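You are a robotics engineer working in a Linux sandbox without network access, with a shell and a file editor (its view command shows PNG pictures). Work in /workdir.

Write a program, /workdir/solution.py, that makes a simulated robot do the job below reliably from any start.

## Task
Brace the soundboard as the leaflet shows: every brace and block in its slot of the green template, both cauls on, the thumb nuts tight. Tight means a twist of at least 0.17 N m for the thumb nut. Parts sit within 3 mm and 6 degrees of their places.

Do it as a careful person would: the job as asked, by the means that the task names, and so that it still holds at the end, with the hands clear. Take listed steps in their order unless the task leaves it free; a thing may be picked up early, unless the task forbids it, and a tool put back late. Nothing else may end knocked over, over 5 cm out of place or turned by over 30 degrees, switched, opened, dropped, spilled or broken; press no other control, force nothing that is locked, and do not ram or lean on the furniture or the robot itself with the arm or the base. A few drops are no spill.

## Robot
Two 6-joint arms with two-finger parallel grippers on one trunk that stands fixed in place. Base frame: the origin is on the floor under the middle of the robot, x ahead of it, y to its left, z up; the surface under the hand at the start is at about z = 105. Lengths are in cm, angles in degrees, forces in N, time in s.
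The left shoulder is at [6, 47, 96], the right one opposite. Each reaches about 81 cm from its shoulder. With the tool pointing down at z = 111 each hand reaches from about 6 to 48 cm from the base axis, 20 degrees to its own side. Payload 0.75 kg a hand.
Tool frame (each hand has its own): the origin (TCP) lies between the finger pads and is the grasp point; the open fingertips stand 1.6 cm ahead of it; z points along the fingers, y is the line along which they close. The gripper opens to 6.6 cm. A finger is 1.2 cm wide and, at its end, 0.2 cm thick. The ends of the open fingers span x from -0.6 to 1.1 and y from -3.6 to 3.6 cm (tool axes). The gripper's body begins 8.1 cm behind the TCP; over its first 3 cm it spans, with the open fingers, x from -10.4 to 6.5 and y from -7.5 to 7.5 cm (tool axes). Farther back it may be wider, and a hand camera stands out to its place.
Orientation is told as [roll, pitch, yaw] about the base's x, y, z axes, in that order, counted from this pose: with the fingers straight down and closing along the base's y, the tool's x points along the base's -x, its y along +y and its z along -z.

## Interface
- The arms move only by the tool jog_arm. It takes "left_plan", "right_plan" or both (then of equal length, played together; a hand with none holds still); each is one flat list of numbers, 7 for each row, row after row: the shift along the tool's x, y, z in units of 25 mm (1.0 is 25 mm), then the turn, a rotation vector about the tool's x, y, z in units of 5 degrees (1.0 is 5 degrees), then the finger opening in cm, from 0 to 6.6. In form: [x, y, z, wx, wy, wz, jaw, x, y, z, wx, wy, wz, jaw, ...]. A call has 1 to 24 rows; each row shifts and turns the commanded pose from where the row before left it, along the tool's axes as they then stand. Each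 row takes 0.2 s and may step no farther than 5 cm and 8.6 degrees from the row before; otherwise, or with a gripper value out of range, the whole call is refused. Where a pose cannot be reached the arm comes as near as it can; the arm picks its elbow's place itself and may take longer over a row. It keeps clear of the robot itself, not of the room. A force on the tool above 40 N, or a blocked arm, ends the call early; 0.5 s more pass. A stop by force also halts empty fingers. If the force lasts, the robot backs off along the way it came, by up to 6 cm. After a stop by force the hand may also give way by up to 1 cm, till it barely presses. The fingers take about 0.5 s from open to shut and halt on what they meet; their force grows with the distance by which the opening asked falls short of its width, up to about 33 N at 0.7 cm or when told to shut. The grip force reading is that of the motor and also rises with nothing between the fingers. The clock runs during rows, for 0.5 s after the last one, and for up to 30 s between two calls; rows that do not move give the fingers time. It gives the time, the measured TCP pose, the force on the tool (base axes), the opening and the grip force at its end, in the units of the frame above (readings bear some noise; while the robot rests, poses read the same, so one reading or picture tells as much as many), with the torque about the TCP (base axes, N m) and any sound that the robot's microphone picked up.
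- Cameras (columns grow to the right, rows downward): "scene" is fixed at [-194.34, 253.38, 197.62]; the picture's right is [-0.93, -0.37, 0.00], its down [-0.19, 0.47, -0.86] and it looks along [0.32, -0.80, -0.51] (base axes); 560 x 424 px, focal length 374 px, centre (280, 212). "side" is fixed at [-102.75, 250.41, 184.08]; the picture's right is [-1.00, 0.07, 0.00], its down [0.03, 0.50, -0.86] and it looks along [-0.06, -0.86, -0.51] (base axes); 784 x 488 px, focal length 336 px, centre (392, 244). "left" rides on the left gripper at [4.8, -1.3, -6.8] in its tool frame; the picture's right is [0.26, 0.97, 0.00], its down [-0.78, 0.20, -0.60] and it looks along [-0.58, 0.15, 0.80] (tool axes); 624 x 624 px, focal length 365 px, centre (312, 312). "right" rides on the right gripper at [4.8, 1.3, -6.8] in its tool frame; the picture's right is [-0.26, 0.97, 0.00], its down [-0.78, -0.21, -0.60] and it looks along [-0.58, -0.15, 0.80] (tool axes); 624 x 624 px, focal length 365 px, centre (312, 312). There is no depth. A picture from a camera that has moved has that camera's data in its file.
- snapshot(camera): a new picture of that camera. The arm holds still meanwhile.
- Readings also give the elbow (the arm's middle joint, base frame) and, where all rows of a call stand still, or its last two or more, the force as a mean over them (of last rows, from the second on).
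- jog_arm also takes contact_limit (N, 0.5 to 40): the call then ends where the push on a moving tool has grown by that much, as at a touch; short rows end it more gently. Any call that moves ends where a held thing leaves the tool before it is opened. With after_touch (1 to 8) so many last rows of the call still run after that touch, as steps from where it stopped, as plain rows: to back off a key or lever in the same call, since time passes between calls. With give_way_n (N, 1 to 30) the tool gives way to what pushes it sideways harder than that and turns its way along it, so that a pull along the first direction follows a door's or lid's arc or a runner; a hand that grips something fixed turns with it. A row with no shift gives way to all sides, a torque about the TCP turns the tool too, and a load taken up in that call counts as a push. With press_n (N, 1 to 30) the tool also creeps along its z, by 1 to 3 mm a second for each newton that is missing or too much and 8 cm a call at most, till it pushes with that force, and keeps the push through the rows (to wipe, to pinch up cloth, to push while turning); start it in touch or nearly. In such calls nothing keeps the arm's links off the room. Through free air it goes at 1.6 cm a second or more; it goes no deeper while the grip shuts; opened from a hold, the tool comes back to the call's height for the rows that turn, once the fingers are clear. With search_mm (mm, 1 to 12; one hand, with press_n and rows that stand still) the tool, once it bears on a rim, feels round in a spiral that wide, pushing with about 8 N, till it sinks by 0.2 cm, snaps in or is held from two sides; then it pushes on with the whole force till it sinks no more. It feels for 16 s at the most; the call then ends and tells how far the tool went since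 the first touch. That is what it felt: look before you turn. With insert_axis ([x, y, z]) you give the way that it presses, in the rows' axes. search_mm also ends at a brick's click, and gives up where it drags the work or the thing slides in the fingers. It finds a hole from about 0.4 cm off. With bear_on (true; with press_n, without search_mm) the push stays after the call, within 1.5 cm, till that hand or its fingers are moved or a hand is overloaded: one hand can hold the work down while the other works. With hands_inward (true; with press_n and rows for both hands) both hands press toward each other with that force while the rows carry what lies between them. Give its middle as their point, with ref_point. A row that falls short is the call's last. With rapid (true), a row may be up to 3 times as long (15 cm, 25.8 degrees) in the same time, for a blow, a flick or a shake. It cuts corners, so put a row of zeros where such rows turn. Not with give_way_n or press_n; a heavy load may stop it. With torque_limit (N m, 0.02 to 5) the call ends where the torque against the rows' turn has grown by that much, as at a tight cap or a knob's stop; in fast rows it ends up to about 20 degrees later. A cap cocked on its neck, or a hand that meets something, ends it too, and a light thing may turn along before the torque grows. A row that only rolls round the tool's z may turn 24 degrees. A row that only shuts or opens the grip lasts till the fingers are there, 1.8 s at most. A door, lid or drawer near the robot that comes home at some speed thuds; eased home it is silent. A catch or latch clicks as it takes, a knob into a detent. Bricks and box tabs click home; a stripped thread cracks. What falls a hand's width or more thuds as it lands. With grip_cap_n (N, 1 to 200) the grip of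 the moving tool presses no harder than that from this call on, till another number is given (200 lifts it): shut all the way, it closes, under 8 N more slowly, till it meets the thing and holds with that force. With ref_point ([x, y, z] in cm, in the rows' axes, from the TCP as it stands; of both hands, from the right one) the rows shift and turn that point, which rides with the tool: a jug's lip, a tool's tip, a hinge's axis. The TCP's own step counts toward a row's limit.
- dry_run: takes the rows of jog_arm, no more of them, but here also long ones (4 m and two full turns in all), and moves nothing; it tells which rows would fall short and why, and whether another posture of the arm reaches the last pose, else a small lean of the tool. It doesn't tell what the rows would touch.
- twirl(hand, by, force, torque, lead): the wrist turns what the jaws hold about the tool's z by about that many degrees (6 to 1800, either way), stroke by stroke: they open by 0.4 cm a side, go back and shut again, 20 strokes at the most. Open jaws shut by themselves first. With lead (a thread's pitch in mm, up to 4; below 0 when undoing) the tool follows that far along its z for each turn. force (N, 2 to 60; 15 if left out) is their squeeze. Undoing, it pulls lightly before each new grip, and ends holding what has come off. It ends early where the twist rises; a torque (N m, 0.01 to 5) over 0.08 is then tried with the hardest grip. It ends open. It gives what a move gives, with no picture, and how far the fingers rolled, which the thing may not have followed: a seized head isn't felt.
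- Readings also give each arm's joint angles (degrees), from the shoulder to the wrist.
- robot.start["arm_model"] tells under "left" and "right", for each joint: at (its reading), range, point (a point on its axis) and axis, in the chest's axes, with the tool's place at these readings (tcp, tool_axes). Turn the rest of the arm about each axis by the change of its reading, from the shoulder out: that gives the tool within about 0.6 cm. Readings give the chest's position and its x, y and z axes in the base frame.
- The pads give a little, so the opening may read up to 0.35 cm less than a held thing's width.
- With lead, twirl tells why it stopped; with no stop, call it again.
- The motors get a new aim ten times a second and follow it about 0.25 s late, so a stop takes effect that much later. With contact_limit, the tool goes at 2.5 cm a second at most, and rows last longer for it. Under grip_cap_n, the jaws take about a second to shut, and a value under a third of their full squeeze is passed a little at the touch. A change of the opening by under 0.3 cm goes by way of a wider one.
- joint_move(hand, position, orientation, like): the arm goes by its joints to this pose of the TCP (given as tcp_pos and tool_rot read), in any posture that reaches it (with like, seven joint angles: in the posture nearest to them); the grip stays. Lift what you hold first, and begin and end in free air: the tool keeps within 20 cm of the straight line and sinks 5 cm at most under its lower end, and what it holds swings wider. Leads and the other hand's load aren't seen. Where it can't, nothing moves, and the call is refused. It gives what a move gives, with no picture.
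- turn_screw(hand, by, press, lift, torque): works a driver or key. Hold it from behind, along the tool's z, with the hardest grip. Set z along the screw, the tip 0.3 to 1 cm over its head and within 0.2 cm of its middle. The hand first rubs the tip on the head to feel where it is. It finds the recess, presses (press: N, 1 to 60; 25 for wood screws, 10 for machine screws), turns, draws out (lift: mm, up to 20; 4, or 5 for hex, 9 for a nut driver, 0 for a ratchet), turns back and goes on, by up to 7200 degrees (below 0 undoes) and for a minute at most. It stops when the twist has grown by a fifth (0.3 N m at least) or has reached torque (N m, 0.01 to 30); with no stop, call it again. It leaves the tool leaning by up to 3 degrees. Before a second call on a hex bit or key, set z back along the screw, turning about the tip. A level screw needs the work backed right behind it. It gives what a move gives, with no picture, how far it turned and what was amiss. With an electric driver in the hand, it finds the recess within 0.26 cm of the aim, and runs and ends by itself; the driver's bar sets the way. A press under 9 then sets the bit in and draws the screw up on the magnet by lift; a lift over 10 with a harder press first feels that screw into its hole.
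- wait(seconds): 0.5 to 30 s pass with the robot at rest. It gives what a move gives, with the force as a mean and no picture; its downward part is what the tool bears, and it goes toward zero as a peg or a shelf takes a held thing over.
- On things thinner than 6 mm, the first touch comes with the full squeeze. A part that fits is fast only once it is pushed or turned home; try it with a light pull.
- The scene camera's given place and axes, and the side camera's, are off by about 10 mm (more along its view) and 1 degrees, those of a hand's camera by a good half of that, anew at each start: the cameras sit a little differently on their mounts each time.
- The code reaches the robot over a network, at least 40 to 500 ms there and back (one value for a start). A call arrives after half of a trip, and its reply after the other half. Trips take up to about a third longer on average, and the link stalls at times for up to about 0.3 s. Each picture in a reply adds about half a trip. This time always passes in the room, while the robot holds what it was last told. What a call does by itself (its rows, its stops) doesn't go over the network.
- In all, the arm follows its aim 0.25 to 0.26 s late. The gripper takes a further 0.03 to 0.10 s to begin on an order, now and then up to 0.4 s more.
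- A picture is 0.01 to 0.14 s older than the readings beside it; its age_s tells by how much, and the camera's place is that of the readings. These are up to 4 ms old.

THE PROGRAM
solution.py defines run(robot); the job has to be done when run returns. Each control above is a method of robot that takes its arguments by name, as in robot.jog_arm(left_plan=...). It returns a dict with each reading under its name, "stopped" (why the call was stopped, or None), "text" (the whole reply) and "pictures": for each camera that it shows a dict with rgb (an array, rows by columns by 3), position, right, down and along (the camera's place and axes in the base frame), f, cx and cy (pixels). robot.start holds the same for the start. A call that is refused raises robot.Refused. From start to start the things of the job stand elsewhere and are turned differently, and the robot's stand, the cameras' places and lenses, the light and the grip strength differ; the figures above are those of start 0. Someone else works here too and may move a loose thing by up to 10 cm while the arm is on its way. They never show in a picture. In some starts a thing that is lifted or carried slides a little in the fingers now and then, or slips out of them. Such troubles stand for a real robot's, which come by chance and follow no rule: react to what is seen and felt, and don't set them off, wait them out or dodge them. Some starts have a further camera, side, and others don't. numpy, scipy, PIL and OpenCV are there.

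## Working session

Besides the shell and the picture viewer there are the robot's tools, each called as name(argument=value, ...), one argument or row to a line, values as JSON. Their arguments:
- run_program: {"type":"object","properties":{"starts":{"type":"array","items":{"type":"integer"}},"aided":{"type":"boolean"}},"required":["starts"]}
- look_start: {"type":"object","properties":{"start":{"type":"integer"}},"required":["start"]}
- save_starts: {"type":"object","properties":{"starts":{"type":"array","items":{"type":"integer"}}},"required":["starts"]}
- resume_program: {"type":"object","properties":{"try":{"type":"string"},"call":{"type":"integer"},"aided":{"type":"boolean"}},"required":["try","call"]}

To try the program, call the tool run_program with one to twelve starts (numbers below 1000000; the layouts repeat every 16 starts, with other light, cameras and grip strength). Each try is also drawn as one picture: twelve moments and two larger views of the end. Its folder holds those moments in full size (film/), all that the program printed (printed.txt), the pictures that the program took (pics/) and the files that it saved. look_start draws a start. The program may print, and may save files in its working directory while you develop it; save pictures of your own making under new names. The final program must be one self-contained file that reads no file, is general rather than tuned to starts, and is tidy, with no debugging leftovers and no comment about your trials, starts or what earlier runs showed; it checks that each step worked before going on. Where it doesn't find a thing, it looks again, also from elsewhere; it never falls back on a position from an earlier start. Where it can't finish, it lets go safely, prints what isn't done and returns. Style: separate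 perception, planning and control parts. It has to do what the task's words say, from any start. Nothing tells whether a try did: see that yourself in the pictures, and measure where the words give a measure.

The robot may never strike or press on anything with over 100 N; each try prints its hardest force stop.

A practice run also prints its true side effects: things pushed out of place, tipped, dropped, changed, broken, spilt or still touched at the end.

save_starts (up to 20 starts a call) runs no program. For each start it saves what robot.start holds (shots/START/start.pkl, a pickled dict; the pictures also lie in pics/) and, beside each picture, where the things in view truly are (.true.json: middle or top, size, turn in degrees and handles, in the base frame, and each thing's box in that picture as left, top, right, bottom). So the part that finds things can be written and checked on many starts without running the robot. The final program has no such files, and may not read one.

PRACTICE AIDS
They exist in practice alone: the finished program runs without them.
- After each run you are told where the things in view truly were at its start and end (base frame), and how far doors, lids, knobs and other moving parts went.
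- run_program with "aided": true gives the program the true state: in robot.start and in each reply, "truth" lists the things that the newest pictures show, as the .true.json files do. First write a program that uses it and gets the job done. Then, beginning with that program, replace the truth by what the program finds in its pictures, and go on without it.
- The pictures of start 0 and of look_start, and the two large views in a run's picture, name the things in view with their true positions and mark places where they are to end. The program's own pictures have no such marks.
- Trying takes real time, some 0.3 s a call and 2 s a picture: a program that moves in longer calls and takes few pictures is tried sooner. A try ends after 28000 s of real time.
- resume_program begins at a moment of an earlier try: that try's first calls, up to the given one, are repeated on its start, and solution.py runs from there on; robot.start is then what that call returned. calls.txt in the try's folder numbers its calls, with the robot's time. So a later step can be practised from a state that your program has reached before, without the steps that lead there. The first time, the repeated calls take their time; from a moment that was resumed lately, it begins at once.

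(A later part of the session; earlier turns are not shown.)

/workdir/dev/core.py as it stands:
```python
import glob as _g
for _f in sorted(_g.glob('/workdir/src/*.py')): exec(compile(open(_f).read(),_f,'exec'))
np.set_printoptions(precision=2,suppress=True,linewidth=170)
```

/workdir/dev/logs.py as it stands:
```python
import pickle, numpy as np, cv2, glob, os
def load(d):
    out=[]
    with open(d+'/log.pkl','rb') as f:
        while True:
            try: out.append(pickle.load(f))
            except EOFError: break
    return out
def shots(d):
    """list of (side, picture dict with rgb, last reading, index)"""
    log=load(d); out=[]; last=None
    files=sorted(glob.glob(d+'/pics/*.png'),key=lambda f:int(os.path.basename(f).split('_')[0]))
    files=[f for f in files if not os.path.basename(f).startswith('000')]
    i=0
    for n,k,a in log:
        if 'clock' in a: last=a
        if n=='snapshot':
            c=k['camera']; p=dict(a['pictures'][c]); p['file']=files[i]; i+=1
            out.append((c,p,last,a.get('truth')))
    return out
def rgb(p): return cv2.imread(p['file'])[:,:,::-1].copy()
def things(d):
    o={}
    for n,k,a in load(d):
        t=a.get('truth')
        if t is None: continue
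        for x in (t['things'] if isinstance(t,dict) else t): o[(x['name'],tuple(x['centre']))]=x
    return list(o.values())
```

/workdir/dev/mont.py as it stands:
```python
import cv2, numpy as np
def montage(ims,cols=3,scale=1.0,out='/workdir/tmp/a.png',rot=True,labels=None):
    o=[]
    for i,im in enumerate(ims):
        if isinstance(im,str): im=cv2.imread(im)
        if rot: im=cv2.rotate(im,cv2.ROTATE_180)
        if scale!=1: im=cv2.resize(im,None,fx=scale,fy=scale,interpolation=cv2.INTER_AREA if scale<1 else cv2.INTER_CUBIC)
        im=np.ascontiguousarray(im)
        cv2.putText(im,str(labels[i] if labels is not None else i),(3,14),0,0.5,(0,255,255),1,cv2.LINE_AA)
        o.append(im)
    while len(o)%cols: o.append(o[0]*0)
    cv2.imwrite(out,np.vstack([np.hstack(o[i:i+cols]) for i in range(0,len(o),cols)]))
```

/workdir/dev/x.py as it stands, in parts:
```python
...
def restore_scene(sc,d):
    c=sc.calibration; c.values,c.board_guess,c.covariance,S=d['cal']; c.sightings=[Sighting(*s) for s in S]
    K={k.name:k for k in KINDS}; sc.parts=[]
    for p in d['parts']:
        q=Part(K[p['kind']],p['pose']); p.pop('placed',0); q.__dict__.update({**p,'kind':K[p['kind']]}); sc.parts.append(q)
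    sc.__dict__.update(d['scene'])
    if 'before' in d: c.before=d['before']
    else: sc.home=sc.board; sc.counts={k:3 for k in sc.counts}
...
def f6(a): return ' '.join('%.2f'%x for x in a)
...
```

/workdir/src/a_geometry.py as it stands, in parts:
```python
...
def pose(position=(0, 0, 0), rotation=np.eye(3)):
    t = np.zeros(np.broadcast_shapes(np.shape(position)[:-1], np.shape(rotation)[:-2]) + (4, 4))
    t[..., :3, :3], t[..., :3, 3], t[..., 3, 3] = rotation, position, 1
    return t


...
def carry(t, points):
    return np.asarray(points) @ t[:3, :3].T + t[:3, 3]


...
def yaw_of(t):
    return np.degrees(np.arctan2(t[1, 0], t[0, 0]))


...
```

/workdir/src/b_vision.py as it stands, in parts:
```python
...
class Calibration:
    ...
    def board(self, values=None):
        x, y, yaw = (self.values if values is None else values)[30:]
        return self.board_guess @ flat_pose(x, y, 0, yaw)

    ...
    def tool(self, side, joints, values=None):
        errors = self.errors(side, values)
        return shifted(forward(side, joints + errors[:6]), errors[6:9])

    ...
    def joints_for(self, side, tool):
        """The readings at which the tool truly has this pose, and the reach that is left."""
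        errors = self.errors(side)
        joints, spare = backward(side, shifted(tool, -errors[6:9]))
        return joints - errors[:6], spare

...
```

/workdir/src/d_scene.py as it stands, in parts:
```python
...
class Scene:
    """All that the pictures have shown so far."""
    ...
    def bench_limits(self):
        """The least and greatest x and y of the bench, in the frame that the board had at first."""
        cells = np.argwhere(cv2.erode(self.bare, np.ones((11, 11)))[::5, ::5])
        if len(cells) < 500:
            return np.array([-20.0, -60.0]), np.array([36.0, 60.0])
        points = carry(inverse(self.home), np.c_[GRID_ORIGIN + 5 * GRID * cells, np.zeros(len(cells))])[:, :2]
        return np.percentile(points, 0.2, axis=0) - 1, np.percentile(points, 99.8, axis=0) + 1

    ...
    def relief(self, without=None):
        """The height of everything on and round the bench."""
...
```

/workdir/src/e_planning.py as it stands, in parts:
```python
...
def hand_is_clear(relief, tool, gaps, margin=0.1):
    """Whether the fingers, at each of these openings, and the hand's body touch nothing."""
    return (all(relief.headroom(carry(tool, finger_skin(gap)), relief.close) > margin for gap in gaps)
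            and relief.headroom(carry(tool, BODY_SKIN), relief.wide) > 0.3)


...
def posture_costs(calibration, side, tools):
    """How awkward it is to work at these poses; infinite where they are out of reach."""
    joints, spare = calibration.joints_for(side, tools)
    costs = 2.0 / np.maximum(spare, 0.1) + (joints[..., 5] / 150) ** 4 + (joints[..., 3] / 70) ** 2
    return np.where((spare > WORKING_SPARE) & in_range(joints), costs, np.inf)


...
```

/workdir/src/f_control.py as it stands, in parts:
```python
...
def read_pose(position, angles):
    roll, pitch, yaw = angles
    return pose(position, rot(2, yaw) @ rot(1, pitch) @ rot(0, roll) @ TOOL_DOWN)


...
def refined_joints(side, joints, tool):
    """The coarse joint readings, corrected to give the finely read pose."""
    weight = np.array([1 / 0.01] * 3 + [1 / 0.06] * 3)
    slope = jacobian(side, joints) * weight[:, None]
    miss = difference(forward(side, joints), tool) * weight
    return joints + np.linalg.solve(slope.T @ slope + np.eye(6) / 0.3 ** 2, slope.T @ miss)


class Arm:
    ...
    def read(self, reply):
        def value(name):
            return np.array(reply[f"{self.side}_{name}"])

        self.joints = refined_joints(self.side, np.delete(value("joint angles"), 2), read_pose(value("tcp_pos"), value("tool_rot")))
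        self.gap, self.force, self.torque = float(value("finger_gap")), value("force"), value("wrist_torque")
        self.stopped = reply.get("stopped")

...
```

```bash
cd /workdir/dev; python - <<'E'
from logs import *
L=load('../runs/029_start22')
def rows(rng,side,xy):
    o=''; last=None
    for i in rng:
        n,k,a=L[i]
        if 'clock' in a and side+'_plan' in k:
            R=np.reshape(k[side+'_plan'],(-1,7))
            t=[x for x in a.get('truth') or [] if x['name']=='thumb nut' and np.hypot(x['centre'][0]-xy[0],x['centre'][1]-xy[1])<2.5]
            if R[-1,6]==0:
                if last!=0: o+='\n%d z%.1f:'%(i,a[side+'_tcp_pos'][2])
                o+=' %.0f/%s/%.2f%s'%(a[side+'_tool_rot'][2],t and int(t[0]['yaw']),a[side+'_wrist_torque'][2],'!' if a['stopped'] else '')
            last=R[-1,6]
    print(o)
rows(range(788,877),'left',(36,5)); rows(range(985,1083),'right',(35.5,-7))
print([x for x in L[1070][2]['truth'] if x['name']=='thumb nut'])
E
```

```text
792 z87.5: 85/89/0.00!
806 z87.5: 86/89/-0.01 72/89/-0.12! 73/89/-0.10
814 z87.3: 86/89/-0.04 82/89/0.07 79/89/-0.01 76/89/0.16 73/89/0.27 70/89/0.33 66/89/0.22 62/89/0.25 59/89/0.24 -60/86/0.03! -60/86/-0.02
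830 z87.8: 85/86/0.01
846 z88.5: 85/[]/-0.02!
863 z87.1: 86/[]/-0.10 83/[]/-0.26! 84/[]/-0.17
871 z87.1: 85/[]/-0.03 83/[]/0.19 80/[]/0.29 78/[]/0.39 77/[]/-0.06

988 z87.6: -162/44/0.06 12/-142/-0.01 -82/124/0.00 -82/124/-0.01
996 z87.4: -162/125/0.00 12/-64/0.02 -82/-157/0.01 -82/-157/0.00
1003 z87.5: -162/-157/0.01 12/21/0.03 -47/-36/-0.18! -46/-36/-0.17
1012 z88.0: -163/-36/-0.11 -165/-36/0.07 -168/-36/0.15 -171/-36/0.15 -174/-36/0.26 -179/-36/0.17 177/-36/0.03 174/-37/0.11 170/-37/0.15 159/-36/0.04! 159/-36/-0.03
1028 z87.1: -162/-36/-0.01 -165/-36/0.07 -168/-36/0.15 -170/-36/0.25 -174/-38/0.29 -178/-38/0.24 179/-38/0.30 175/-39/0.18 171/-39/0.17 54/-40/-0.01! 54/-40/-0.04
1051 z87.4: -162/-40/-0.02 -174/-40/-0.09! -174/-40/-0.08
1059 z87.5: -162/-40/0.04 -165/-40/0.03 -169/-40/0.10 -172/-40/0.16 -174/-40/0.27 -178/-41/0.28 178/-41/0.27 175/-41/0.20 171/-41/0.17 1/-42/-0.07! 1/-42/0.00
1075 z86.9: -163/-42/-0.03 -165/-42/0.10 -169/-42/0.06 -172/-42/0.10 -175/-42/0.27 -178/-43/0.37 -178/-43/0.07
[{'name': 'thumb nut', 'centre': [33.9, -7.7, 86.0], 'size': [2.5, 2.5, 1.4], 'yaw': -42.0, 'tilt': 0, 'foot_top_z': [85.3, 86.7]}]
```

```bash
cd /workdir; awk '/DUMP p15/,/DUMP s6/' runs/029_start22/notes.txt | grep -v "sway\|hover" | cut -c1-150 | head -30; awk '/ screw 16/,0' runs/029_start22/notes.txt | grep "stroke\|track\|board\|STOP" | cut -c1-130 | head -24; ls runs/029_start22/pics | tail -3; ls runs/029_start22/pics | wc -l
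```

```text
DUMP p15 call 877 clock 1567.6
  board None 
  pic 880
 carry thumb nut 49.88 -32.68 80.70 r(u-0 l5) t 1574.6
  board None 
  pic 882
  track ('-0.01 0.01 0.00', '0.01 0.01 0.00', '0.75')
  pick miss -0.15 0.02 -0.08 gap 2.36 after -0.18 -0.05 -0.13
  board None 
  pic 890
  hold [-0.04 -0.01 0.12 0.19 0.09 -0.00 | 0.75] [-0.04 -0.02 0.12 0.11 0.14 -0.00 | 0.77]
   work23 -0.41 0.01 1.18 -0.09 1.28 -0.04 [ 2.9  2.1 10.2] T 86.4/4
   work23 0.08 -0.27 1.25 -0.25 0.08 0.12 [-1.2 -1.3  5.1] T 86.4/5
   work23 0.10 0.04 1.23 0.05 0.10 0.20 [1.  4.9 6.2] T 86.4/5
  board None 
  pic 899
  hold [-0.07 0.02 -0.07 -0.06 -0.43 0.00 | 0.77] [-0.06 0.02 -0.07 -0.04 -0.97 -0.00 | 0.83]
   work23 0.23 -0.18 1.16 -0.22 -0.15 -0.01 [-1.4 -1.8  8.5] T 86.5/2
   work23 0.21 -0.01 1.13 -0.20 -0.34 0.10 [-3.7 -4.   8.3] T 86.5/2
   work23 -0.11 0.09 1.11 -0.14 0.76 0.05 [-0.4  0.3  8.6] T 86.5/1
  board None 
  pic 907
  hold [0.01 -0.01 0.00 0.02 -0.24 -0.00 | 0.82] [0.02 -0.01 0.02 0.09 -0.59 -0.00 | 0.84]
   work23 0.04 0.03 1.12 -0.20 -0.09 -0.22 [ 1.6  3.1 10.2] T 86.5/2
   work23 0.11 -0.21 1.14 -0.22 0.10 -0.13 [-1.3 -0.8  7.1] T 86.5/2
   work23 -0.15 -0.06 1.12 -0.33 0.60 -0.24 [0.2 1.1 9.7] T 86.5/2
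  board None 
  pic 915
  hold [0.02 -0.00 0.01 -0.04 -0.37 0.00 | 0.87] [0.04 -0.01 0.03 -0.19 -1.08 0.00 | 0.87]
   work23 -0.12 -0.04 1.12 -0.18 0.54 0.13 [-1.1 -1.9  9.7] T 86.5/2
  board None rough
  track ('0.08 0.05 0.00', '0.02 0.02 0.00', '0.82')
STOP left stopped in row 3 (left hand): the held thing left the tool; the commanded pose is now the measured one
STOP left stopped in row 2 (left hand): the torque grew by the amount asked; the commanded pose is now the measured one
  stroke 0.0 False -0.55 -0.21 -1.68 0.35 2.27 T 86.0/1 ([47.9, 5.5, 83.3], -91.0, 79.8)
  stroke 60.0 True -0.08 0.00 -0.78 0.12 2.33 T 85.9/0 ([47.9, 5.6, 83.3], -91.0, 80.0)
  stroke 120.0 True -0.11 -0.04 -0.67 0.13 2.32 T 85.9/0 ([47.9, 5.6, 83.3], -91.0, 79.8)
  stroke 180.0 True -0.09 -0.03 0.04 0.14 2.34 T 85.9/0 ([47.9, 5.6, 83.3], -91.0, 80.0)
  stroke 240.0 True -0.07 -0.12 0.34 0.11 2.31 T 85.9/0 ([47.9, 5.6, 83.3], -91.0, 79.9)
  board None rough
  track ('0.02 0.06 0.00', '0.01 0.02 0.00', '0.90')
  stroke 300.0 True -0.07 -0.09 -0.03 0.11 2.35 T 85.9/0 ([47.9, 5.6, 83.3], -91.0, 79.8)
  stroke 360.0 True -0.03 -0.03 -0.07 0.08 2.32 T 85.8/0 ([47.9, 5.6, 83.3], -91.0, 80.0)
  stroke 420.0 True -0.11 0.10 -0.27 0.1 2.34 T 85.8/0 ([47.9, 5.6, 83.3], -91.0, 80.0)
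  stroke 480.0 True -0.10 0.19 -0.55 0.06 2.33 T 85.8/0 ([47.9, 5.6, 83.3], -91.0, 80.0)
  stroke 540.0 True -0.07 0.04 -0.18 0.09 2.34 T 85.8/0 ([47.9, 5.6, 83.3], -91.0, 80.0)
  board None rough
  track ('0.03 -0.04 0.00', '0.01 0.02 0.00', '0.87')
  stroke 600.0 True -0.10 0.07 -0.39 0.1 2.35 T 85.8/0 ([47.9, 5.6, 83.3], -91.0, 79.8)
  stroke 660.0 True -0.07 0.16 -0.29 0.06 2.34 T 85.7/0 ([47.9, 5.6, 83.3], -91.0, 80.0)
  stroke 720.0 True 0.05 -0.29 0.49 0.09 2.33 T 85.7/0 ([47.9, 5.6, 83.3], -91.0, 80.0)
  stroke 780.0 True -0.00 -0.11 0.11 0.07 2.33 T 85.7/0 ([47.9, 5.6, 83.3], -91.0, 80.0)
  stroke 840.0 True -0.06 -0.04 0.05 0.1 2.33 T 85.7/0 ([47.9, 5.6, 83.3], -91.0, 79.9)
  board None rough
996_right.png
998_right.json
998_right.png
318
```

```bash
cd /workdir/dev; cat > t_dbg.py <<'E'
from rv import *
sc=Scene(); restore_scene(sc,pickle.load(open('../runs/029_start18/s1.pkl','rb')))
p=[p for p in sc.parts if p.kind is LONG_TONE_BAR][0]; print(p.pose[:3,3],yaw_of(p.pose),sc.board[:3,3],sc.bench_limits())
rel=sc.relief(p); G=GRASPS[p.kind]; T=np.array([g.tool for g in G])
for side in SIDES:
    c=posture_costs(sc.calibration,side,p.pose@T); ok=np.flatnonzero(np.isfinite(c)); print(side,len(ok),sum(hand_is_clear(rel,p.pose@T[n],(1.2,2.0)) for n in ok))
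    q,sp=sc.calibration.joints_for(side,p.pose@T); print(q[[n for n,g in enumerate(G) if not g.roll and g.cost<1.1]][:12].round(0))
E
python t_dbg.py
```

```text
[31.92 38.68 80.  ] 99.19269178036217 [45.1  -2.06  0.  ] (array([-20.31, -62.92]), array([36.81, 61.1 ]))
left 542 0
[[ 15.   4. 138.  18.  32. 106.]
 [ 19.   4. 136.   9.  35. 117.]
 [ 22.   6. 134.   2.  38. 126.]
 [ 25.   7. 132.  -4.  41. 134.]
 [ 28.   9. 130.  -9.  45. 140.]
 [ 31.  11. 128. -12.  50. 145.]
 [ 33.  14. 125. -16.  54. 149.]
 [ 29.  10. 129.  -9.  45. -40.]
 [ 26.   8. 132.  -4.  41. -46.]
 [ 23.   6. 134.   2.  38. -53.]
 [ 20.   5. 136.   9.  35. -62.]
 [ 17.   4. 138.  18.  33. -72.]]
right 0 0
[[ 73.  75.  12.  -5. 103. -28.]
 [ 72.  75.  12.  -3.  99. -28.]
 [ 72.  75.  12.  -0.  95. -29.]
 [ 71.  75.  12.   2.  90. -29.]
 [ 71.  75.  12.   4.  86. -30.]
 [ 70.  75.  12.   7.  81. -31.]
 [ 70.  75.  12.  10.  77. -32.]
 [ 71.  75.  12.   4.  86. 150.]
 [ 71.  75.  12.   2.  90. 151.]
 [ 72.  75.  12.  -0.  95. 151.]
 [ 72.  75.  12.  -3.  99. 152.]
 [ 73.  75.  12.  -5. 103. 152.]]
```

```bash
cd /workdir/dev; cat >> t_dbg.py <<'E'
for q in sc.parts: 
    if np.linalg.norm(q.centre-p.centre)<16: print(q.kind.name,q.centre,yaw_of(q.pose))
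E
python t_dbg.py | tail -6; cd ..; ls runs/029_start22/pics | grep png | sort -n | awk -F_ '$1>655' | tr '\n' ' '; cat dev/mont.py; head -c 600 runs/029_start22/calls.txt
```

```text
 [ 73.  75.  12.  -5. 103. 152.]]
short brace [35.1  26.32 80.65] 137.77292849221243
long tone bar [31.92 38.68 80.65] 99.19269178036217
short tone bar [41.49 36.79 80.65] 16.656858116391184
finger brace [38.77 44.2  80.65] 23.49888483482267
short tone bar [32.09 37.24 80.65] 99.67825171739916
660_left.png 671_left.png 674_right.png 677_right.png 685_right.png 693_right.png 695_right.png 697_right.png 704_right.png 714_right.png 716_right.png 718_right.png 725_right.png 732_right.png 736_left.png 777_left.png 832_left.png 861_left.png 863_left.png 899_left.png 902_left.png 917_left.png 920_left.png 943_right.png 945_right.png 953_right.png 962_right.png 971_right.png 979_right.png 988_right.png 994_right.png 996_right.png 998_right.png 1004_right.png 1012_right.png 1014_right.png 1050_right.png 1107_right.png 1113_right.png 1115_right.png 1154_right.png 1156_right.png 1164_right.png 1172_right.png 1177_left.png 1224_left.png 1261_left.png 1297_left.png 1333_left.png 1371_left.png import cv2, numpy as np
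def montage(ims,cols=3,scale=1.0,out='/workdir/tmp/a.png',rot=True,labels=None):
    o=[]
    for i,im in enumerate(ims):
        if isinstance(im,str): im=cv2.imread(im)
        if rot: im=cv2.rotate(im,cv2.ROTATE_180)
        if scale!=1: im=cv2.resize(im,None,fx=scale,fy=scale,interpolation=cv2.INTER_AREA if scale<1 else cv2.INTER_CUBIC)
        im=np.ascontiguousarray(im)
        cv2.putText(im,str(labels[i] if labels is not None else i),(3,14),0,0.5,(0,255,255),1,cv2.LINE_AA)
        o.append(im)
    while len(o)%cols: o.append(o[0]*0)
    cv2.imwrite(out,np.vstack([np.hstack(o[i:i+cols]) for i in range(0,len(o),cols)]))
1 1.7 s jog_arm
2 2.6 s joint_move
3 4.8 s jog_arm
4 5.7 s joint_move
5 9.2 s jog_arm
6 11.7 s jog_arm
7 11.8 s snapshot
8 15.5 s jog_arm
9 15.6 s snapshot
10 18.4 s jog_arm
11 18.6 s snapshot
12 23.2 s jog_arm
13 23.5 s snapshot
14 26.2 s jog_arm
15 28.5 s jog_arm
16 31.4 s jog_arm
17 31.6 s snapshot
18 34.4 s jog_arm
19 34.6 s snapshot
20 37.8 s jog_arm
21 38.0 s snapshot
22 42.6 s jog_arm
23 42.8 s snapshot
24 45.5 s jog_arm
25 47.0 s jog_arm
26 47.2 s snapshot
27 49.9 s jog_arm
28 50.1 s snapshot
29 52.6 s jog_arm
30 52.8 s snapshot
31 55.3 s jog_arm
32 55.5 s snapshot
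33 58.3 s jog_arm
34
```

```bash
cd /workdir/dev; python -c "
from mont import *
d='../runs/029_start22/pics/'
n=['953_right','736_left','1014_right','1164_right','1177_left','1172_right']
montage([d+x+'.png' for x in n],3,0.75,labels=n)"
```

```text
(no output)
```

View /workdir/tmp/a.png

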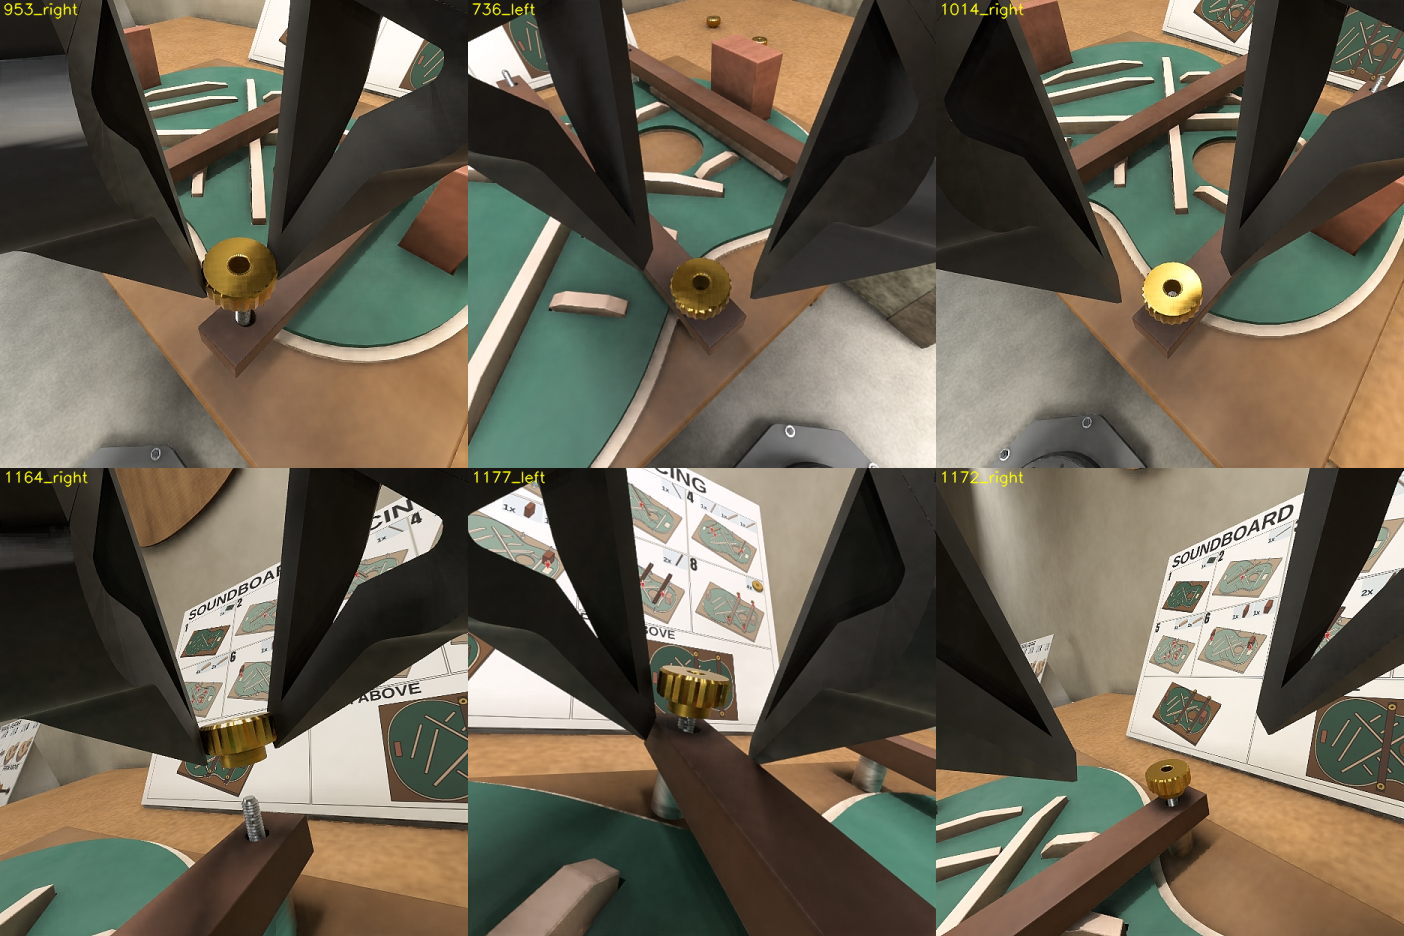

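```bash
cd /workdir/dev; cat > t_dbg.py <<'E'
from rv import *
d='../runs/029_start22'; sc=Scene(); restore_scene(sc,pickle.load(open(d+'/fail.pkl','rb'))); L=load(d)
seat=(sc.board@PLACES[16][1])[:3,3]; print(seat)
for i in range(1128,1172):
    n,k,a=L[i]
    if 'clock' in a:
        q=refined_joints('left',np.delete(a['left_joint angles'],2),read_pose(a['left_tcp_pos'],a['left_tool_rot'])); T=sc.calibration.tool('left',q)
        R=np.reshape(k.get('left_plan',[0]*7),(-1,7)); b=[x for x in a['truth'] if 'board' in x['name']]; t=[x for x in a['truth'] if x['name']=='thumb nut' and x['centre'][2]>84 and x['centre'][0]>55]
        print(i,n[:3],len(R),'j%.0f'%R[-1,6],f6(carry(T,(PAD_X,0,1.1))-seat),q.round(1)[[1,2]],a['left_force'],a['left_finger_gap'],t and (t[0]['centre'][2],t[0]['yaw']),b and b[0]['foot_top_z'][0])
E
python t_dbg.py
```

```text
[61.84  4.33 85.32]
1128 jog 1 j0 -0.19 -0.10 0.80 [52.1 53.9] [9.8, -11.1, 1.0] 2.33 (86.6, -164.0) 80.0
1129 jog 1 j0 -0.18 -0.10 0.80 [51.4 55.2] [10.6, -9.1, 0.7] 2.33 (86.6, -167.0) 80.0
1130 jog 1 j0 -0.18 -0.09 0.78 [51.2 55.6] [11.5, -8.7, 1.1] 2.33 (86.6, -170.0) 80.0
1131 jog 1 j0 -0.17 -0.08 0.79 [50.9 56.3] [13.5, -10.7, -0.2] 2.33 (86.6, -174.0) 80.0
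1132 jog 5 j0 -0.13 -0.06 0.75 [58.1 42.1] [-12.0, 6.6, 5.6] 2.33 (86.6, 156.0) 80.0
1133 jog 1 j0 -0.11 -0.06 0.73 [58.2 42.1] [7.1, -2.8, 7.9] 2.33 (86.6, 156.0) 80.0
1134 jog 1 j4 -0.13 -0.08 0.74 [58.1 42.1] [3.5, -0.8, -0.2] 3.84 (86.6, 156.0) 80.0
1135 jog 5 j4 -0.59 -0.36 -0.10 [58.5 42.6] [-10.1, 10.4, 0.9] 3.84 (86.6, 156.0) 80.0
1136 jog 1 j4 0.20 0.15 1.30 [58.5 40.4] [-2.8, 1.1, -3.5] 3.84 (86.6, 156.0) 80.0
1137 jog 1 j4 -0.07 -0.04 0.81 [58.5 41.3] [11.8, -11.5, -3.1] 3.84 (86.6, 156.0) 80.0
1138 jog 1 j0 -0.13 -0.16 0.85 [58.4 41.3] [10.0, -9.4, 0.4] 2.32 (86.6, 156.0) 80.0
1139 jog 9 j0 -0.16 -0.11 0.85 [57.9 42.3] [-9.4, 4.8, 0.0] 2.32 (86.6, 98.0) 79.8
1140 jog 1 j0 -0.14 -0.09 0.82 [57.9 42.3] [0.4, -0.8, 0.9] 2.32 (86.6, 98.0) 79.9
1141 jog 1 j4 -0.07 -0.08 0.76 [57.9 42.3] [7.8, -3.5, 1.5] 3.82 (86.6, 98.0) 80.0
1142 jog 5 j4 -0.60 -0.47 0.57 [58.  42.6] [-9.8, 9.5, 0.5] 3.82 (86.6, 99.0) 80.0
1143 jog 1 j4 0.22 0.46 0.97 [57.8 42.4] [1.6, -1.1, -4.4] 3.82 (86.6, 99.0) 80.0
1144 jog 1 j4 -0.13 -0.04 1.57 [57.4 42.3] [6.7, -6.3, -3.5] 3.82 (86.6, 99.0) 80.0
1145 jog 1 j0 -0.22 -0.14 1.63 [57.4 42. ] [-1.5, 1.4, 0.3] 2.34 (86.6, 99.0) 79.9
1146 jog 9 j0 -0.14 -0.10 1.54 [57.4 42.2] [-11.1, 6.0, 1.4] 2.34 (86.6, 38.0) 80.0
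1147 jog 1 j0 -0.17 -0.09 1.62 [57.5 41.6] [-10.3, 5.2, -0.3] 2.34 (86.6, 38.0) 79.8
1148 jog 1 j4 -0.17 -0.09 1.63 [57.5 41.6] [-0.9, 1.2, -1.0] 3.86 (86.6, 38.0) 80.0
1149 jog 5 j4 -0.31 -0.54 1.42 [58.2 40.6] [-10.0, 10.3, 0.3] 3.86 (86.6, 39.0) 80.0
1150 jog 1 j4 0.13 -0.03 1.67 [58.1 40.7] [14.9, -13.5, -2.1] 3.86 (86.6, 39.0) 80.0
1151 jog 1 j4 0.00 -0.03 1.80 [57.3 42. ] [13.1, -13.8, -2.1] 3.86 (86.6, 39.0) 80.0
1152 jog 1 j0 -0.06 -0.14 1.82 [57.3 42. ] [10.9, -11.5, -0.4] 2.31 (86.6, 38.0) 79.9
1153 jog 9 j0 -0.12 -0.19 1.82 [57.1 42.1] [-10.6, 4.5, -0.8] 2.31 (86.6, -22.0) 79.9
1154 jog 1 j0 -0.10 -0.17 1.79 [57.1 42.1] [3.2, -1.7, -0.2] 2.31 (86.6, -22.0) 80.0
1155 jog 1 j4 -0.00 -0.16 1.81 [57.2 42. ] [9.0, -4.6, -1.2] 3.81 (86.5, -22.0) 80.0
1157 jog 5 j4 -0.43 -0.55 1.57 [57.3 42.3] [-10.2, 10.0, 0.1] 3.81 (86.5, -20.0) 80.0
1158 jog 1 j4 0.16 0.23 1.52 [57.8 41.3] [-11.7, 11.3, 0.0] 3.81 (86.5, -20.0) 80.0
1159 jog 1 j4 0.08 -0.06 1.35 [58.2 41.1] [-1.4, -1.1, 2.4] 3.81 (86.5, -20.0) 80.0
1160 jog 1 j0 0.01 -0.14 1.32 [58.1 41.1] [2.0, -1.5, 3.8] 2.34 (86.5, -21.0) 80.0
1161 jog 9 j0 -0.12 -0.22 1.44 [57.3 42.5] [-10.3, 3.4, -1.4] 2.35 (86.6, -81.0) 79.8
1162 jog 1 j0 -0.11 -0.23 1.42 [57.4 42.4] [7.5, -4.6, -1.2] 2.34 (86.6, -81.0) 79.8
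1163 jog 1 j4 -0.05 -0.16 1.39 [57.4 42.4] [5.1, -2.5, -1.1] 3.83 (86.5, -81.0) 80.0
1164 jog 5 j4 -0.33 -0.39 1.49 [57.6 41.7] [-10.2, 9.3, 1.8] 3.83 (86.5, -80.0) 80.0
1165 jog 1 j4 0.29 0.32 1.52 [57.9 41.3] [-10.7, 11.5, 0.4] 3.83 (86.5, -80.0) 80.0
1166 jog 1 j4 -0.07 -0.12 1.39 [57.7 41.9] [13.2, -13.1, -3.1] 3.83 (86.5, -80.0) 80.0
1167 jog 1 j0 -0.08 -0.13 1.41 [57.6 42. ] [12.4, -13.6, -0.6] 2.32 (86.5, -80.0) 80.0
1168 jog 9 j0 -0.09 -0.16 1.38 [57.8 41.7] [-11.8, 5.8, 0.5] 2.32 (86.5, -140.0) 80.0
1169 jog 1 j0 -0.09 -0.16 1.39 [57.9 41.5] [-8.6, 4.2, 0.4] 2.32 (86.5, -140.0) 80.0
1170 jog 1 j4 -0.01 -0.06 1.39 [57.8 41.6] [-9.0, 4.7, -1.0] 3.85 (86.5, -140.0) 80.0
1171 jog 5 j4 -0.23 -0.46 1.47 [57.8 41.4] [-10.0, 10.0, 0.6] 3.85 (86.5, -139.0) 80.0
```

```bash
cd /workdir; ls runs | tr '\n' ' '; tail -42 runs/019*/notes.txt | cut -c1-150; cat runs/019*/solution.py 2>/dev/null | head -50
```

```text
002_start0 003_start1 004_start0 004_start1 004_start2 004_start3 004_start4 004_start5 004_start6 004_start7 005_start11 005_start12 006_start9 007_start10 007_start11 007_start12 007_start13 007_start14 007_start15 007_start8 007_start9 008_start0 009_start0 009_start11 010_start0 011_start0 012_start0 013_start0 014_start1 014_start6 014_start7 015_start0 016_start0 017_start0 018_start0 019_start0 020_start0 021_start0 021_start12 021_start2 021_start7 022_start0 023_start0 023_start2 023_start7 023_start9 024_start0 024_start2 024_start7 024_start9 025_start0 025_start2 025_start7 025_start9 026_start0 027_start16 027_start18 027_start22 027_start24 028_start16 028_start18 028_start22 028_start24 029_start16 029_start18 029_start22 029_start24 shut -0.03 -0.03 0.10 yaw 140.0 F [5.9 9.3 0.1] T [-0.2   0.24 -0.01] gap 2.31 33.3 [([36.2, -6.8, 86.1], -5.0, 85.4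)] [] 234.2
STOP right stopped in row 17 (right hand): the torque grew by the amount asked; the commanded pose is now the measured one
turned -0.17 0.19 0.01 yaw -80.8 F [-3.4 -3.4 -0.2] T [ 0.14 -0.12 -0.15] gap 2.31 32.9 [([36.2, -6.8, 86.0], 135.0, 85.3)] ['stopped in row 17 (right
open 0.09 0.10 0.14 yaw -79.7 F [ 5.7  8.3 -2.1] T [-0.11  0.1  -0.06] gap 3.63 0.0 [([36.2, -6.8, 86.0], 135.0, 85.3)] [] 241.8
DUMP snug call 128 clock 241.8
cap6 0.04 -0.06 0.59 yaw 141.1 F [3.7 3.  0.2] T [-0.14  0.16 -0.01] gap 2.46 4.3 [([36.2, -6.8, 86.0], 135.0, 85.3)] [] 248.8
   0.02 -0.08 -0.05 yaw 130.3 F [-5.3 -8.   2.4] T [ 0.11 -0.13  0.01] gap 2.4 5.9 [([36.2, -6.8, 86.0], 135.0, 85.3)] [] 250.7
   -0.01 -0.11 -0.10 yaw 121.1 F [-3.5 -5.4  2.2] T [-0.06 -0.07  0.13] gap 2.45 7.4 [([36.2, -6.8, 86.0], 135.0, 85.3)] [] 252.0
   -0.03 -0.19 -0.10 yaw 110.8 F [-0.9 -2.3  3.5] T [-0.15 -0.03  0.13] gap 2.46 7.3 [([36.2, -6.8, 86.0], 134.0, 85.3)] [] 253.4
   -0.10 -0.12 -0.11 yaw 100.3 F [-1.6 -2.5  2.6] T [-0.14  0.14  0.05] gap 2.42 6.0 [([36.2, -6.8, 86.0], 134.0, 85.3)] [] 254.8
open -0.01 -0.13 -0.17 yaw 100.2 F [3.3 5.6 1.6] T [-0.15  0.05  0.02] gap 3.59 0.0 [([36.2, -6.8, 86.0], 134.0, 85.3)] [] 256.5
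cap9 -0.12 -0.06 -0.22 yaw 100.4 F [0.3 0.  0.3] T [ 0.19 -0.09 -0.02] gap 2.41 8.0 [([36.2, -6.8, 86.0], 134.0, 85.3)] [] 259.3
   -0.12 0.03 -0.22 yaw 90.8 F [-5.3 -7.7  0.2] T [ 0.19 -0.06  0.14] gap 2.42 9.3 [([36.2, -6.8, 86.0], 134.0, 85.3)] [] 260.7
   -0.18 -0.06 -0.24 yaw 80.6 F [-4.5 -5.1  0.6] T [0.1  0.   0.05] gap 2.43 9.6 [([36.2, -6.8, 86.0], 134.0, 85.3)] [] 262.0
   -0.20 -0.08 -0.24 yaw 70.4 F [-5.7 -7.7  0.4] T [ 0.19 -0.04  0.06] gap 2.39 8.1 [([36.2, -6.8, 86.0], 134.0, 85.3)] [] 263.4
   -0.18 -0.02 -0.25 yaw 60.6 F [-3.7 -6.1  1.1] T [0.01 0.05 0.12] gap 2.38 9.2 [([36.2, -6.8, 86.0], 134.0, 85.3)] [] 264.8
open -0.13 -0.14 -0.31 yaw 60.5 F [ 3.   3.9 -0.1] T [ 0.06 -0.01  0.  ] gap 3.63 0.1 [([36.2, -6.8, 86.0], 134.0, 85.3)] [] 266.4
cap12 -0.21 -0.06 -0.33 yaw 60.8 F [4.6 5.4 1.8] T [-0.22  0.04  0.04] gap 2.4 9.6 [([36.2, -6.8, 86.0], 134.0, 85.3)] [] 269.3
   -0.22 -0.01 -0.28 yaw 50.6 F [-4.9 -7.6  0.2] T [ 0.17 -0.11  0.06] gap 2.44 10.1 [([36.2, -6.8, 86.0], 134.0, 85.3)] [] 270.6
   -0.19 0.05 -0.31 yaw 40.3 F [-2.  -2.   1.1] T [ 0.07 -0.02  0.01] gap 2.37 9.7 [([36.2, -6.8, 86.0], 134.0, 85.3)] [] 272.5
   -0.20 0.07 -0.31 yaw 31.1 F [-1.8 -3.8 -0.3] T [-0.13  0.01  0.15] gap 2.39 10.6 [([36.2, -6.8, 86.0], 133.0, 85.3)] [] 273.9
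   -0.15 0.09 -0.32 yaw 20.5 F [-3.1 -5.3 -0.1] T [ 0.14 -0.13  0.12] gap 2.43 10.9 [([36.2, -6.8, 86.0], 133.0, 85.3)] [] 275.3
open -0.18 0.03 -0.47 yaw 20.4 F [ 4.9  6.1 -0.2] T [-0.13  0.02  0.03] gap 3.62 0.0 [([36.2, -6.8, 86.0], 133.0, 85.3)] [] 277.3
cap16 -0.29 0.05 -0.44 yaw 20.3 F [ 1.2  3.  -0.7] T [-0.02 -0.16  0.01] gap 2.4 15.4 [([36.2, -6.8, 86.0], 133.0, 85.3)] [] 279.9
   -0.32 0.07 -0.39 yaw 10.5 F [ 2.3  2.8 -5.8] T [ 0.1  -0.01  0.07] gap 2.36 14.1 [([36.2, -6.8, 86.0], 133.0, 85.3)] [] 281.3
   -0.34 0.09 -0.35 yaw 0.9 F [-0.7 -1.2 -8.7] T [ 0.12 -0.01  0.1 ] gap 2.41 15.2 [([36.2, -6.8, 86.0], 133.0, 85.3)] [] 282.6
   -0.25 0.09 -0.28 yaw -8.9 F [ 4.8  6.  -4.7] T [-0.09  0.14  0.15] gap 2.42 15.4 [([36.2, -6.8, 86.0], 133.0, 85.3)] [] 284.0
   -0.35 0.12 -0.26 yaw -19.5 F [6.5 9.7 0.1] T [-0.04  0.19  0.1 ] gap 2.36 14.6 [([36.2, -6.8, 86.0], 133.0, 85.3)] [] 285.3
open -0.32 0.05 -0.31 yaw -19.7 F [2.9 2.2 0.4] T [ 0.06 -0.01  0.  ] gap 3.57 0.0 [([36.2, -6.8, 86.0], 133.0, 85.3)] [] 287.1
cap22 -0.47 0.21 -0.30 yaw -19.6 F [2.5 2.8 0.4] T [-0.14 -0.01  0.03] gap 2.37 19.9 [([36.2, -6.8, 86.0], 133.0, 85.3)] [] 289.7
   -0.46 0.25 -0.28 yaw -28.0 F [ 2.4  5.4 -2.3] T [-0.09  0.02  0.31] gap 2.37 19.8 [([36.2, -6.8, 86.0], 131.0, 85.3)] [] 291.0
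   -0.52 0.37 -0.28 yaw -38.1 F [ 0.6  0.8 -1.8] T [ 0.09 -0.11  0.31] gap 2.38 21.0 [([36.2, -6.8, 86.0], 127.0, 85.3)] [] 292.4
   -0.58 0.59 -0.26 yaw -48.4 F [ 1.9  5.  -0.4] T [-0.18  0.13  0.19] gap 2.35 19.2 [([36.2, -6.8, 86.0], 127.0, 85.3)] [] 293.9
   -0.62 0.80 -0.28 yaw -57.9 F [ 1.3  4.9 -0.2] T [-0.15  0.1   0.19] gap 2.32 18.7 [([36.2, -6.8, 86.0], 127.0, 85.3)] [] 295.2
open -0.57 0.80 -0.30 yaw -58.0 F [1.6 2.4 0.1] T [ 0.11  0.02 -0.01] gap 3.63 0.1 [([36.2, -6.8, 86.0], 127.0, 85.3)] [] 296.9
cap200 -0.71 0.99 -0.29 yaw -58.0 F [1.1 1.8 0.3] T [-0.01  0.04  0.01] gap 2.22 32.9 [([36.2, -6.8, 86.0], 127.0, 85.3)] [] 299.1
   -0.61 1.03 -0.29 yaw -65.3 F [-1.   1.3 -7.1] T [-0.38  0.17  0.56] gap 2.22 33.2 [([36.2, -6.8, 86.0], 119.0, 85.3)] [] 300.5
   -0.45 1.09 -0.27 yaw -74.7 F [ 1.4  6.6 -7.1] T [0.02 0.2  0.68] gap 2.22 32.7 [([36.2, -6.8, 86.0], 111.0, 85.3)] [] 301.9
   -0.24 1.29 -0.28 yaw -87.5 F [ 4.8 12.1 -3.7] T [-0.12  0.15  0.21] gap 2.03 33.1 [([36.2, -6.9, 86.0], 111.0, 85.3)] [] 303.2
STOP right stopped in row 4 (right hand): the held thing left the tool; the commanded pose is now the measured one
   -0.31 1.88 -0.18 yaw -98.4 F [-1.6 -3.5 -0.6] T [ 0.18 -0.05 -0.02] gap 0.0 24.5 [([36.4, -7.3, 86.0], 111.0, 85.3)] ['stopped in row 4 (right hand
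open 0.00 1.76 -0.02 yaw -98.5 F [ 3.2  3.2 -1.9] T [0.11 0.03 0.02] gap 3.6 0.1 [([36.4, -7.3, 86.0], 111.0, 85.3)] [] 307.2
import sys; sys.path.insert(0,'/workdir/dev')
exec(open('/workdir/dev/core.py').read()); exec(open('/workdir/dev/x.py').read())
def run(robot):
    r=Log(robot); rig=Hands(r); sc=rig.scene; restore(rig,'/workdir/runs/018_start0/started.pkl'); rig.loads['right']=None
    L,R=rig.arms['left'],rig.arms['right']
    G=sc.board@PLACES[17][1]@flat_pose(0,0,0,50)
    H=pinch((0,0,1.0),0,0)@pose((0,0,.5))
    def st(tag): 
        o=inverse(G)@R.tool@inverse(H)
        t=[(t['centre'],t['yaw'],t['foot_top_z'][0]) for t in r.last.get('truth',[]) if 'nut' in t['name'] and t['centre'][0]<45]
        say(tag,f6(o[:3,3]),'yaw %.1f'%yaw_of(o),'F',R.force,'T',R.torque,'gap',R.gap,r.last['right_grasp_force'],t,[l for l in r.last['text'].split('\n') if not l.startswith(('left','right','chest','clock','truth'))],r.last['clock'])
    z=.45
    for k in range(8):
        a0=yaw_of(inverse(G)@R.tool@inverse(H))
        R.follow([G@flat_pose(0,0,z,a)@H for a in np.linspace(a0,140,15)[1:]],3.6,rapid=True); R.learn_lag(.3); st('back')
        R.set_jaw(0); st('shut')
        ok=R.follow([G@flat_pose(0,0,z-.08*(140-a)/280,a)@H for a in np.linspace(140,-140,21)[1:]],in_touch=True,rapid=True,torque_limit=.08); st('turned')
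        z=max(0,z-.08)
        if not ok: break
        R.set_jaw(3.6)
    R.relax(); R.set_jaw(3.6); R.snapshot(); st('open'); dump(rig,'snug')
    a0=yaw_of(inverse(G)@R.tool@inverse(H))
    R.follow([G@flat_pose(0,0,0,a)@H for a in np.linspace(a0,140,15)[1:]],3.6,rapid=True); R.anchor(); a=140
    for cap in (6,9,12,16,22,200):
        R.set_jaw(0,grip_cap_n=cap); R.send([R.command]*3); st('cap%d'%cap)
        for j in range(4):
            R.follow([G@flat_pose(0,0,0,a-b)@H for b in (2.5,5,7.5,10)],in_touch=True); a-=10; st('  ')
        R.relax(); R.set_jaw(3.6); R.snapshot(); st('open')
```

```bash
cd /workdir; python - <<'E'
import numpy as np,re
for s in (22,16):
    L=open('runs/029_start%d/notes.txt'%s).read().split('\n'); o=''; V=[]
    for l in L:
        if l.startswith('  board'):
            w=l.split()
            if w[1]=='None': o+='-' if 'rough' not in l else '_'
            else:
                v=np.array(w[1:7],float); a,b=np.linalg.norm(v[:3]),np.linalg.norm(v[3:]); V.append((a,b)); o+=('R' if 'rough' in l else '')+str(min(9,int(a*10)))
        elif l.startswith('DUMP'): o+=' '+l.split()[1]+':'
    print(o); print(np.percentile(V,[50,90,97],axis=0))
E
grep "inplace" runs/029_start22/notes.txt | cut -c1-100 | tail -12; grep -h "hover" runs/029_start*/notes.txt | awk '{a+=$2*$2;b+=$3*$3;c+=$4*$4;d+=$7*$7;n++} END{print n,sqrt(a/n),sqrt(b/n),sqrt(c/n),sqrt(d/n)}'; grep -h "pick miss" runs/029_start22/notes.txt | awk '{printf "%s,%s,%s|%s ",$3,$4,$5,$7}'
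```

```text
R9R000R90000---0--- survey:1R0 drawn:1-00101 p0:0--000--01 s1:-R100 s2:R000---1 p1:---0 p2:------- p3:---0-000 p4:---0 p5:---0 p6:---- p7:---0 p8:---0 p9:----1 p10:10--0---- p11:---00--- p12:---0 p13:0--0 p14:0--0--- s3:R4- s4:R9- s5:R0- p15:------ s6:-R20--00-- s7:R9- p17:__________ fail:
[[0.07615773 0.12688578]
 [0.17626495 0.28891662]
 [1.34505255 1.69766825]]
R9R120R90000---0--- survey:0R1 drawn:0-00 p0:00--000 s1:0R100 s2:R00000101-00000101 s3: s4: s5: s6: s7: fail:
[[0.06914605 0.12666999]
 [0.17259352 0.36061546]
 [1.16080095 1.6286444 ]]
  inplace 1 0.06 -0.01 0.00 0.19 0.10 0.68 rise 0.01 doubt 0.06 a 0.96
  inplace 1 0.05 0.01 -0.04 -1.00 0.68 -0.40 rise 0.07 doubt 0.09 a 0.98
  inplace 1 -0.05 0.00 0.00 -0.47 -0.68 0.19 rise 0.03 doubt 0.09 a 0.96
  inplace 1 -0.39 -0.09 0.18 0.08 4.17 0.42 rise 0.38 doubt 0.03 a 0.90
  inplace 2 -0.40 0.01 0.23 0.19 4.30 0.13 rise 0.44 doubt 0.01 a 0.80
  inplace 1 0.11 -0.04 -0.09 0.00 -0.18 0.25 rise 0.10 doubt 0.04 a 0.88
  inplace 1 -0.01 -0.15 -0.09 -0.48 0.02 -0.12 rise 0.09 doubt 0.04 a 0.91
  inplace 1 -0.15 -0.20 0.10 -0.73 0.19 0.29 rise 0.15 doubt 0.08 a 0.90
  inplace 1 0.12 0.19 0.11 0.69 -0.15 0.33 rise 0.15 doubt 0.08 a 0.87
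  inplace 1 -0.01 0.00 0.07 -0.06 -0.27 0.00 rise 0.07 doubt 0.08 a 0.98
  inplace 1 -0.04 -0.00 0.04 -0.12 0.46 -0.00 rise 0.05 doubt 0.08 a 0.98
  inplace 1 0.05 0.00 0.05 0.08 0.41 -0.00 rise 0.06 doubt 0.05 a 0.84
116 1.07486 0.263444 0.388805 0.237033
0.02,-0.03,-0.01|0.78 -0.04,-0.04,0.01|0.77 -0.03,-0.11,-0.02|0.78 0.01,-0.01,-0.10|0.78 -1.49,0.65,-0.38|2.11 -0.19,0.05,-0.04|0.8 -0.10,-0.04,-0.09|0.68 0.07,0.08,0.03|0.69 -0.05,0.07,-0.02|0.68 -0.01,0.01,0.07|0.8 0.14,-0.09,0.09|0.77 -0.02,0.12,-0.04|0.68 0.00,-0.02,-0.13|0.66 -0.08,-0.04,0.12|0.68 -0.03,0.08,0.01|0.7 -0.03,-0.04,0.05|0.68 0.23,0.00,0.18|0.71 -0.05,0.09,-0.01|2.93 0.13,0.06,0.05|2.91 0.14,0.22,0.18|4.99 0.03,-0.08,0.00|1.72 -0.03,0.12,-0.02|2.1 0.05,0.05,-0.02|2.1 -0.03,0.00,-0.01|2.39 -0.15,0.02,-0.08|2.36 -0.01,0.04,0.05|2.37 0.11,-0.02,-0.02|2.35 
```

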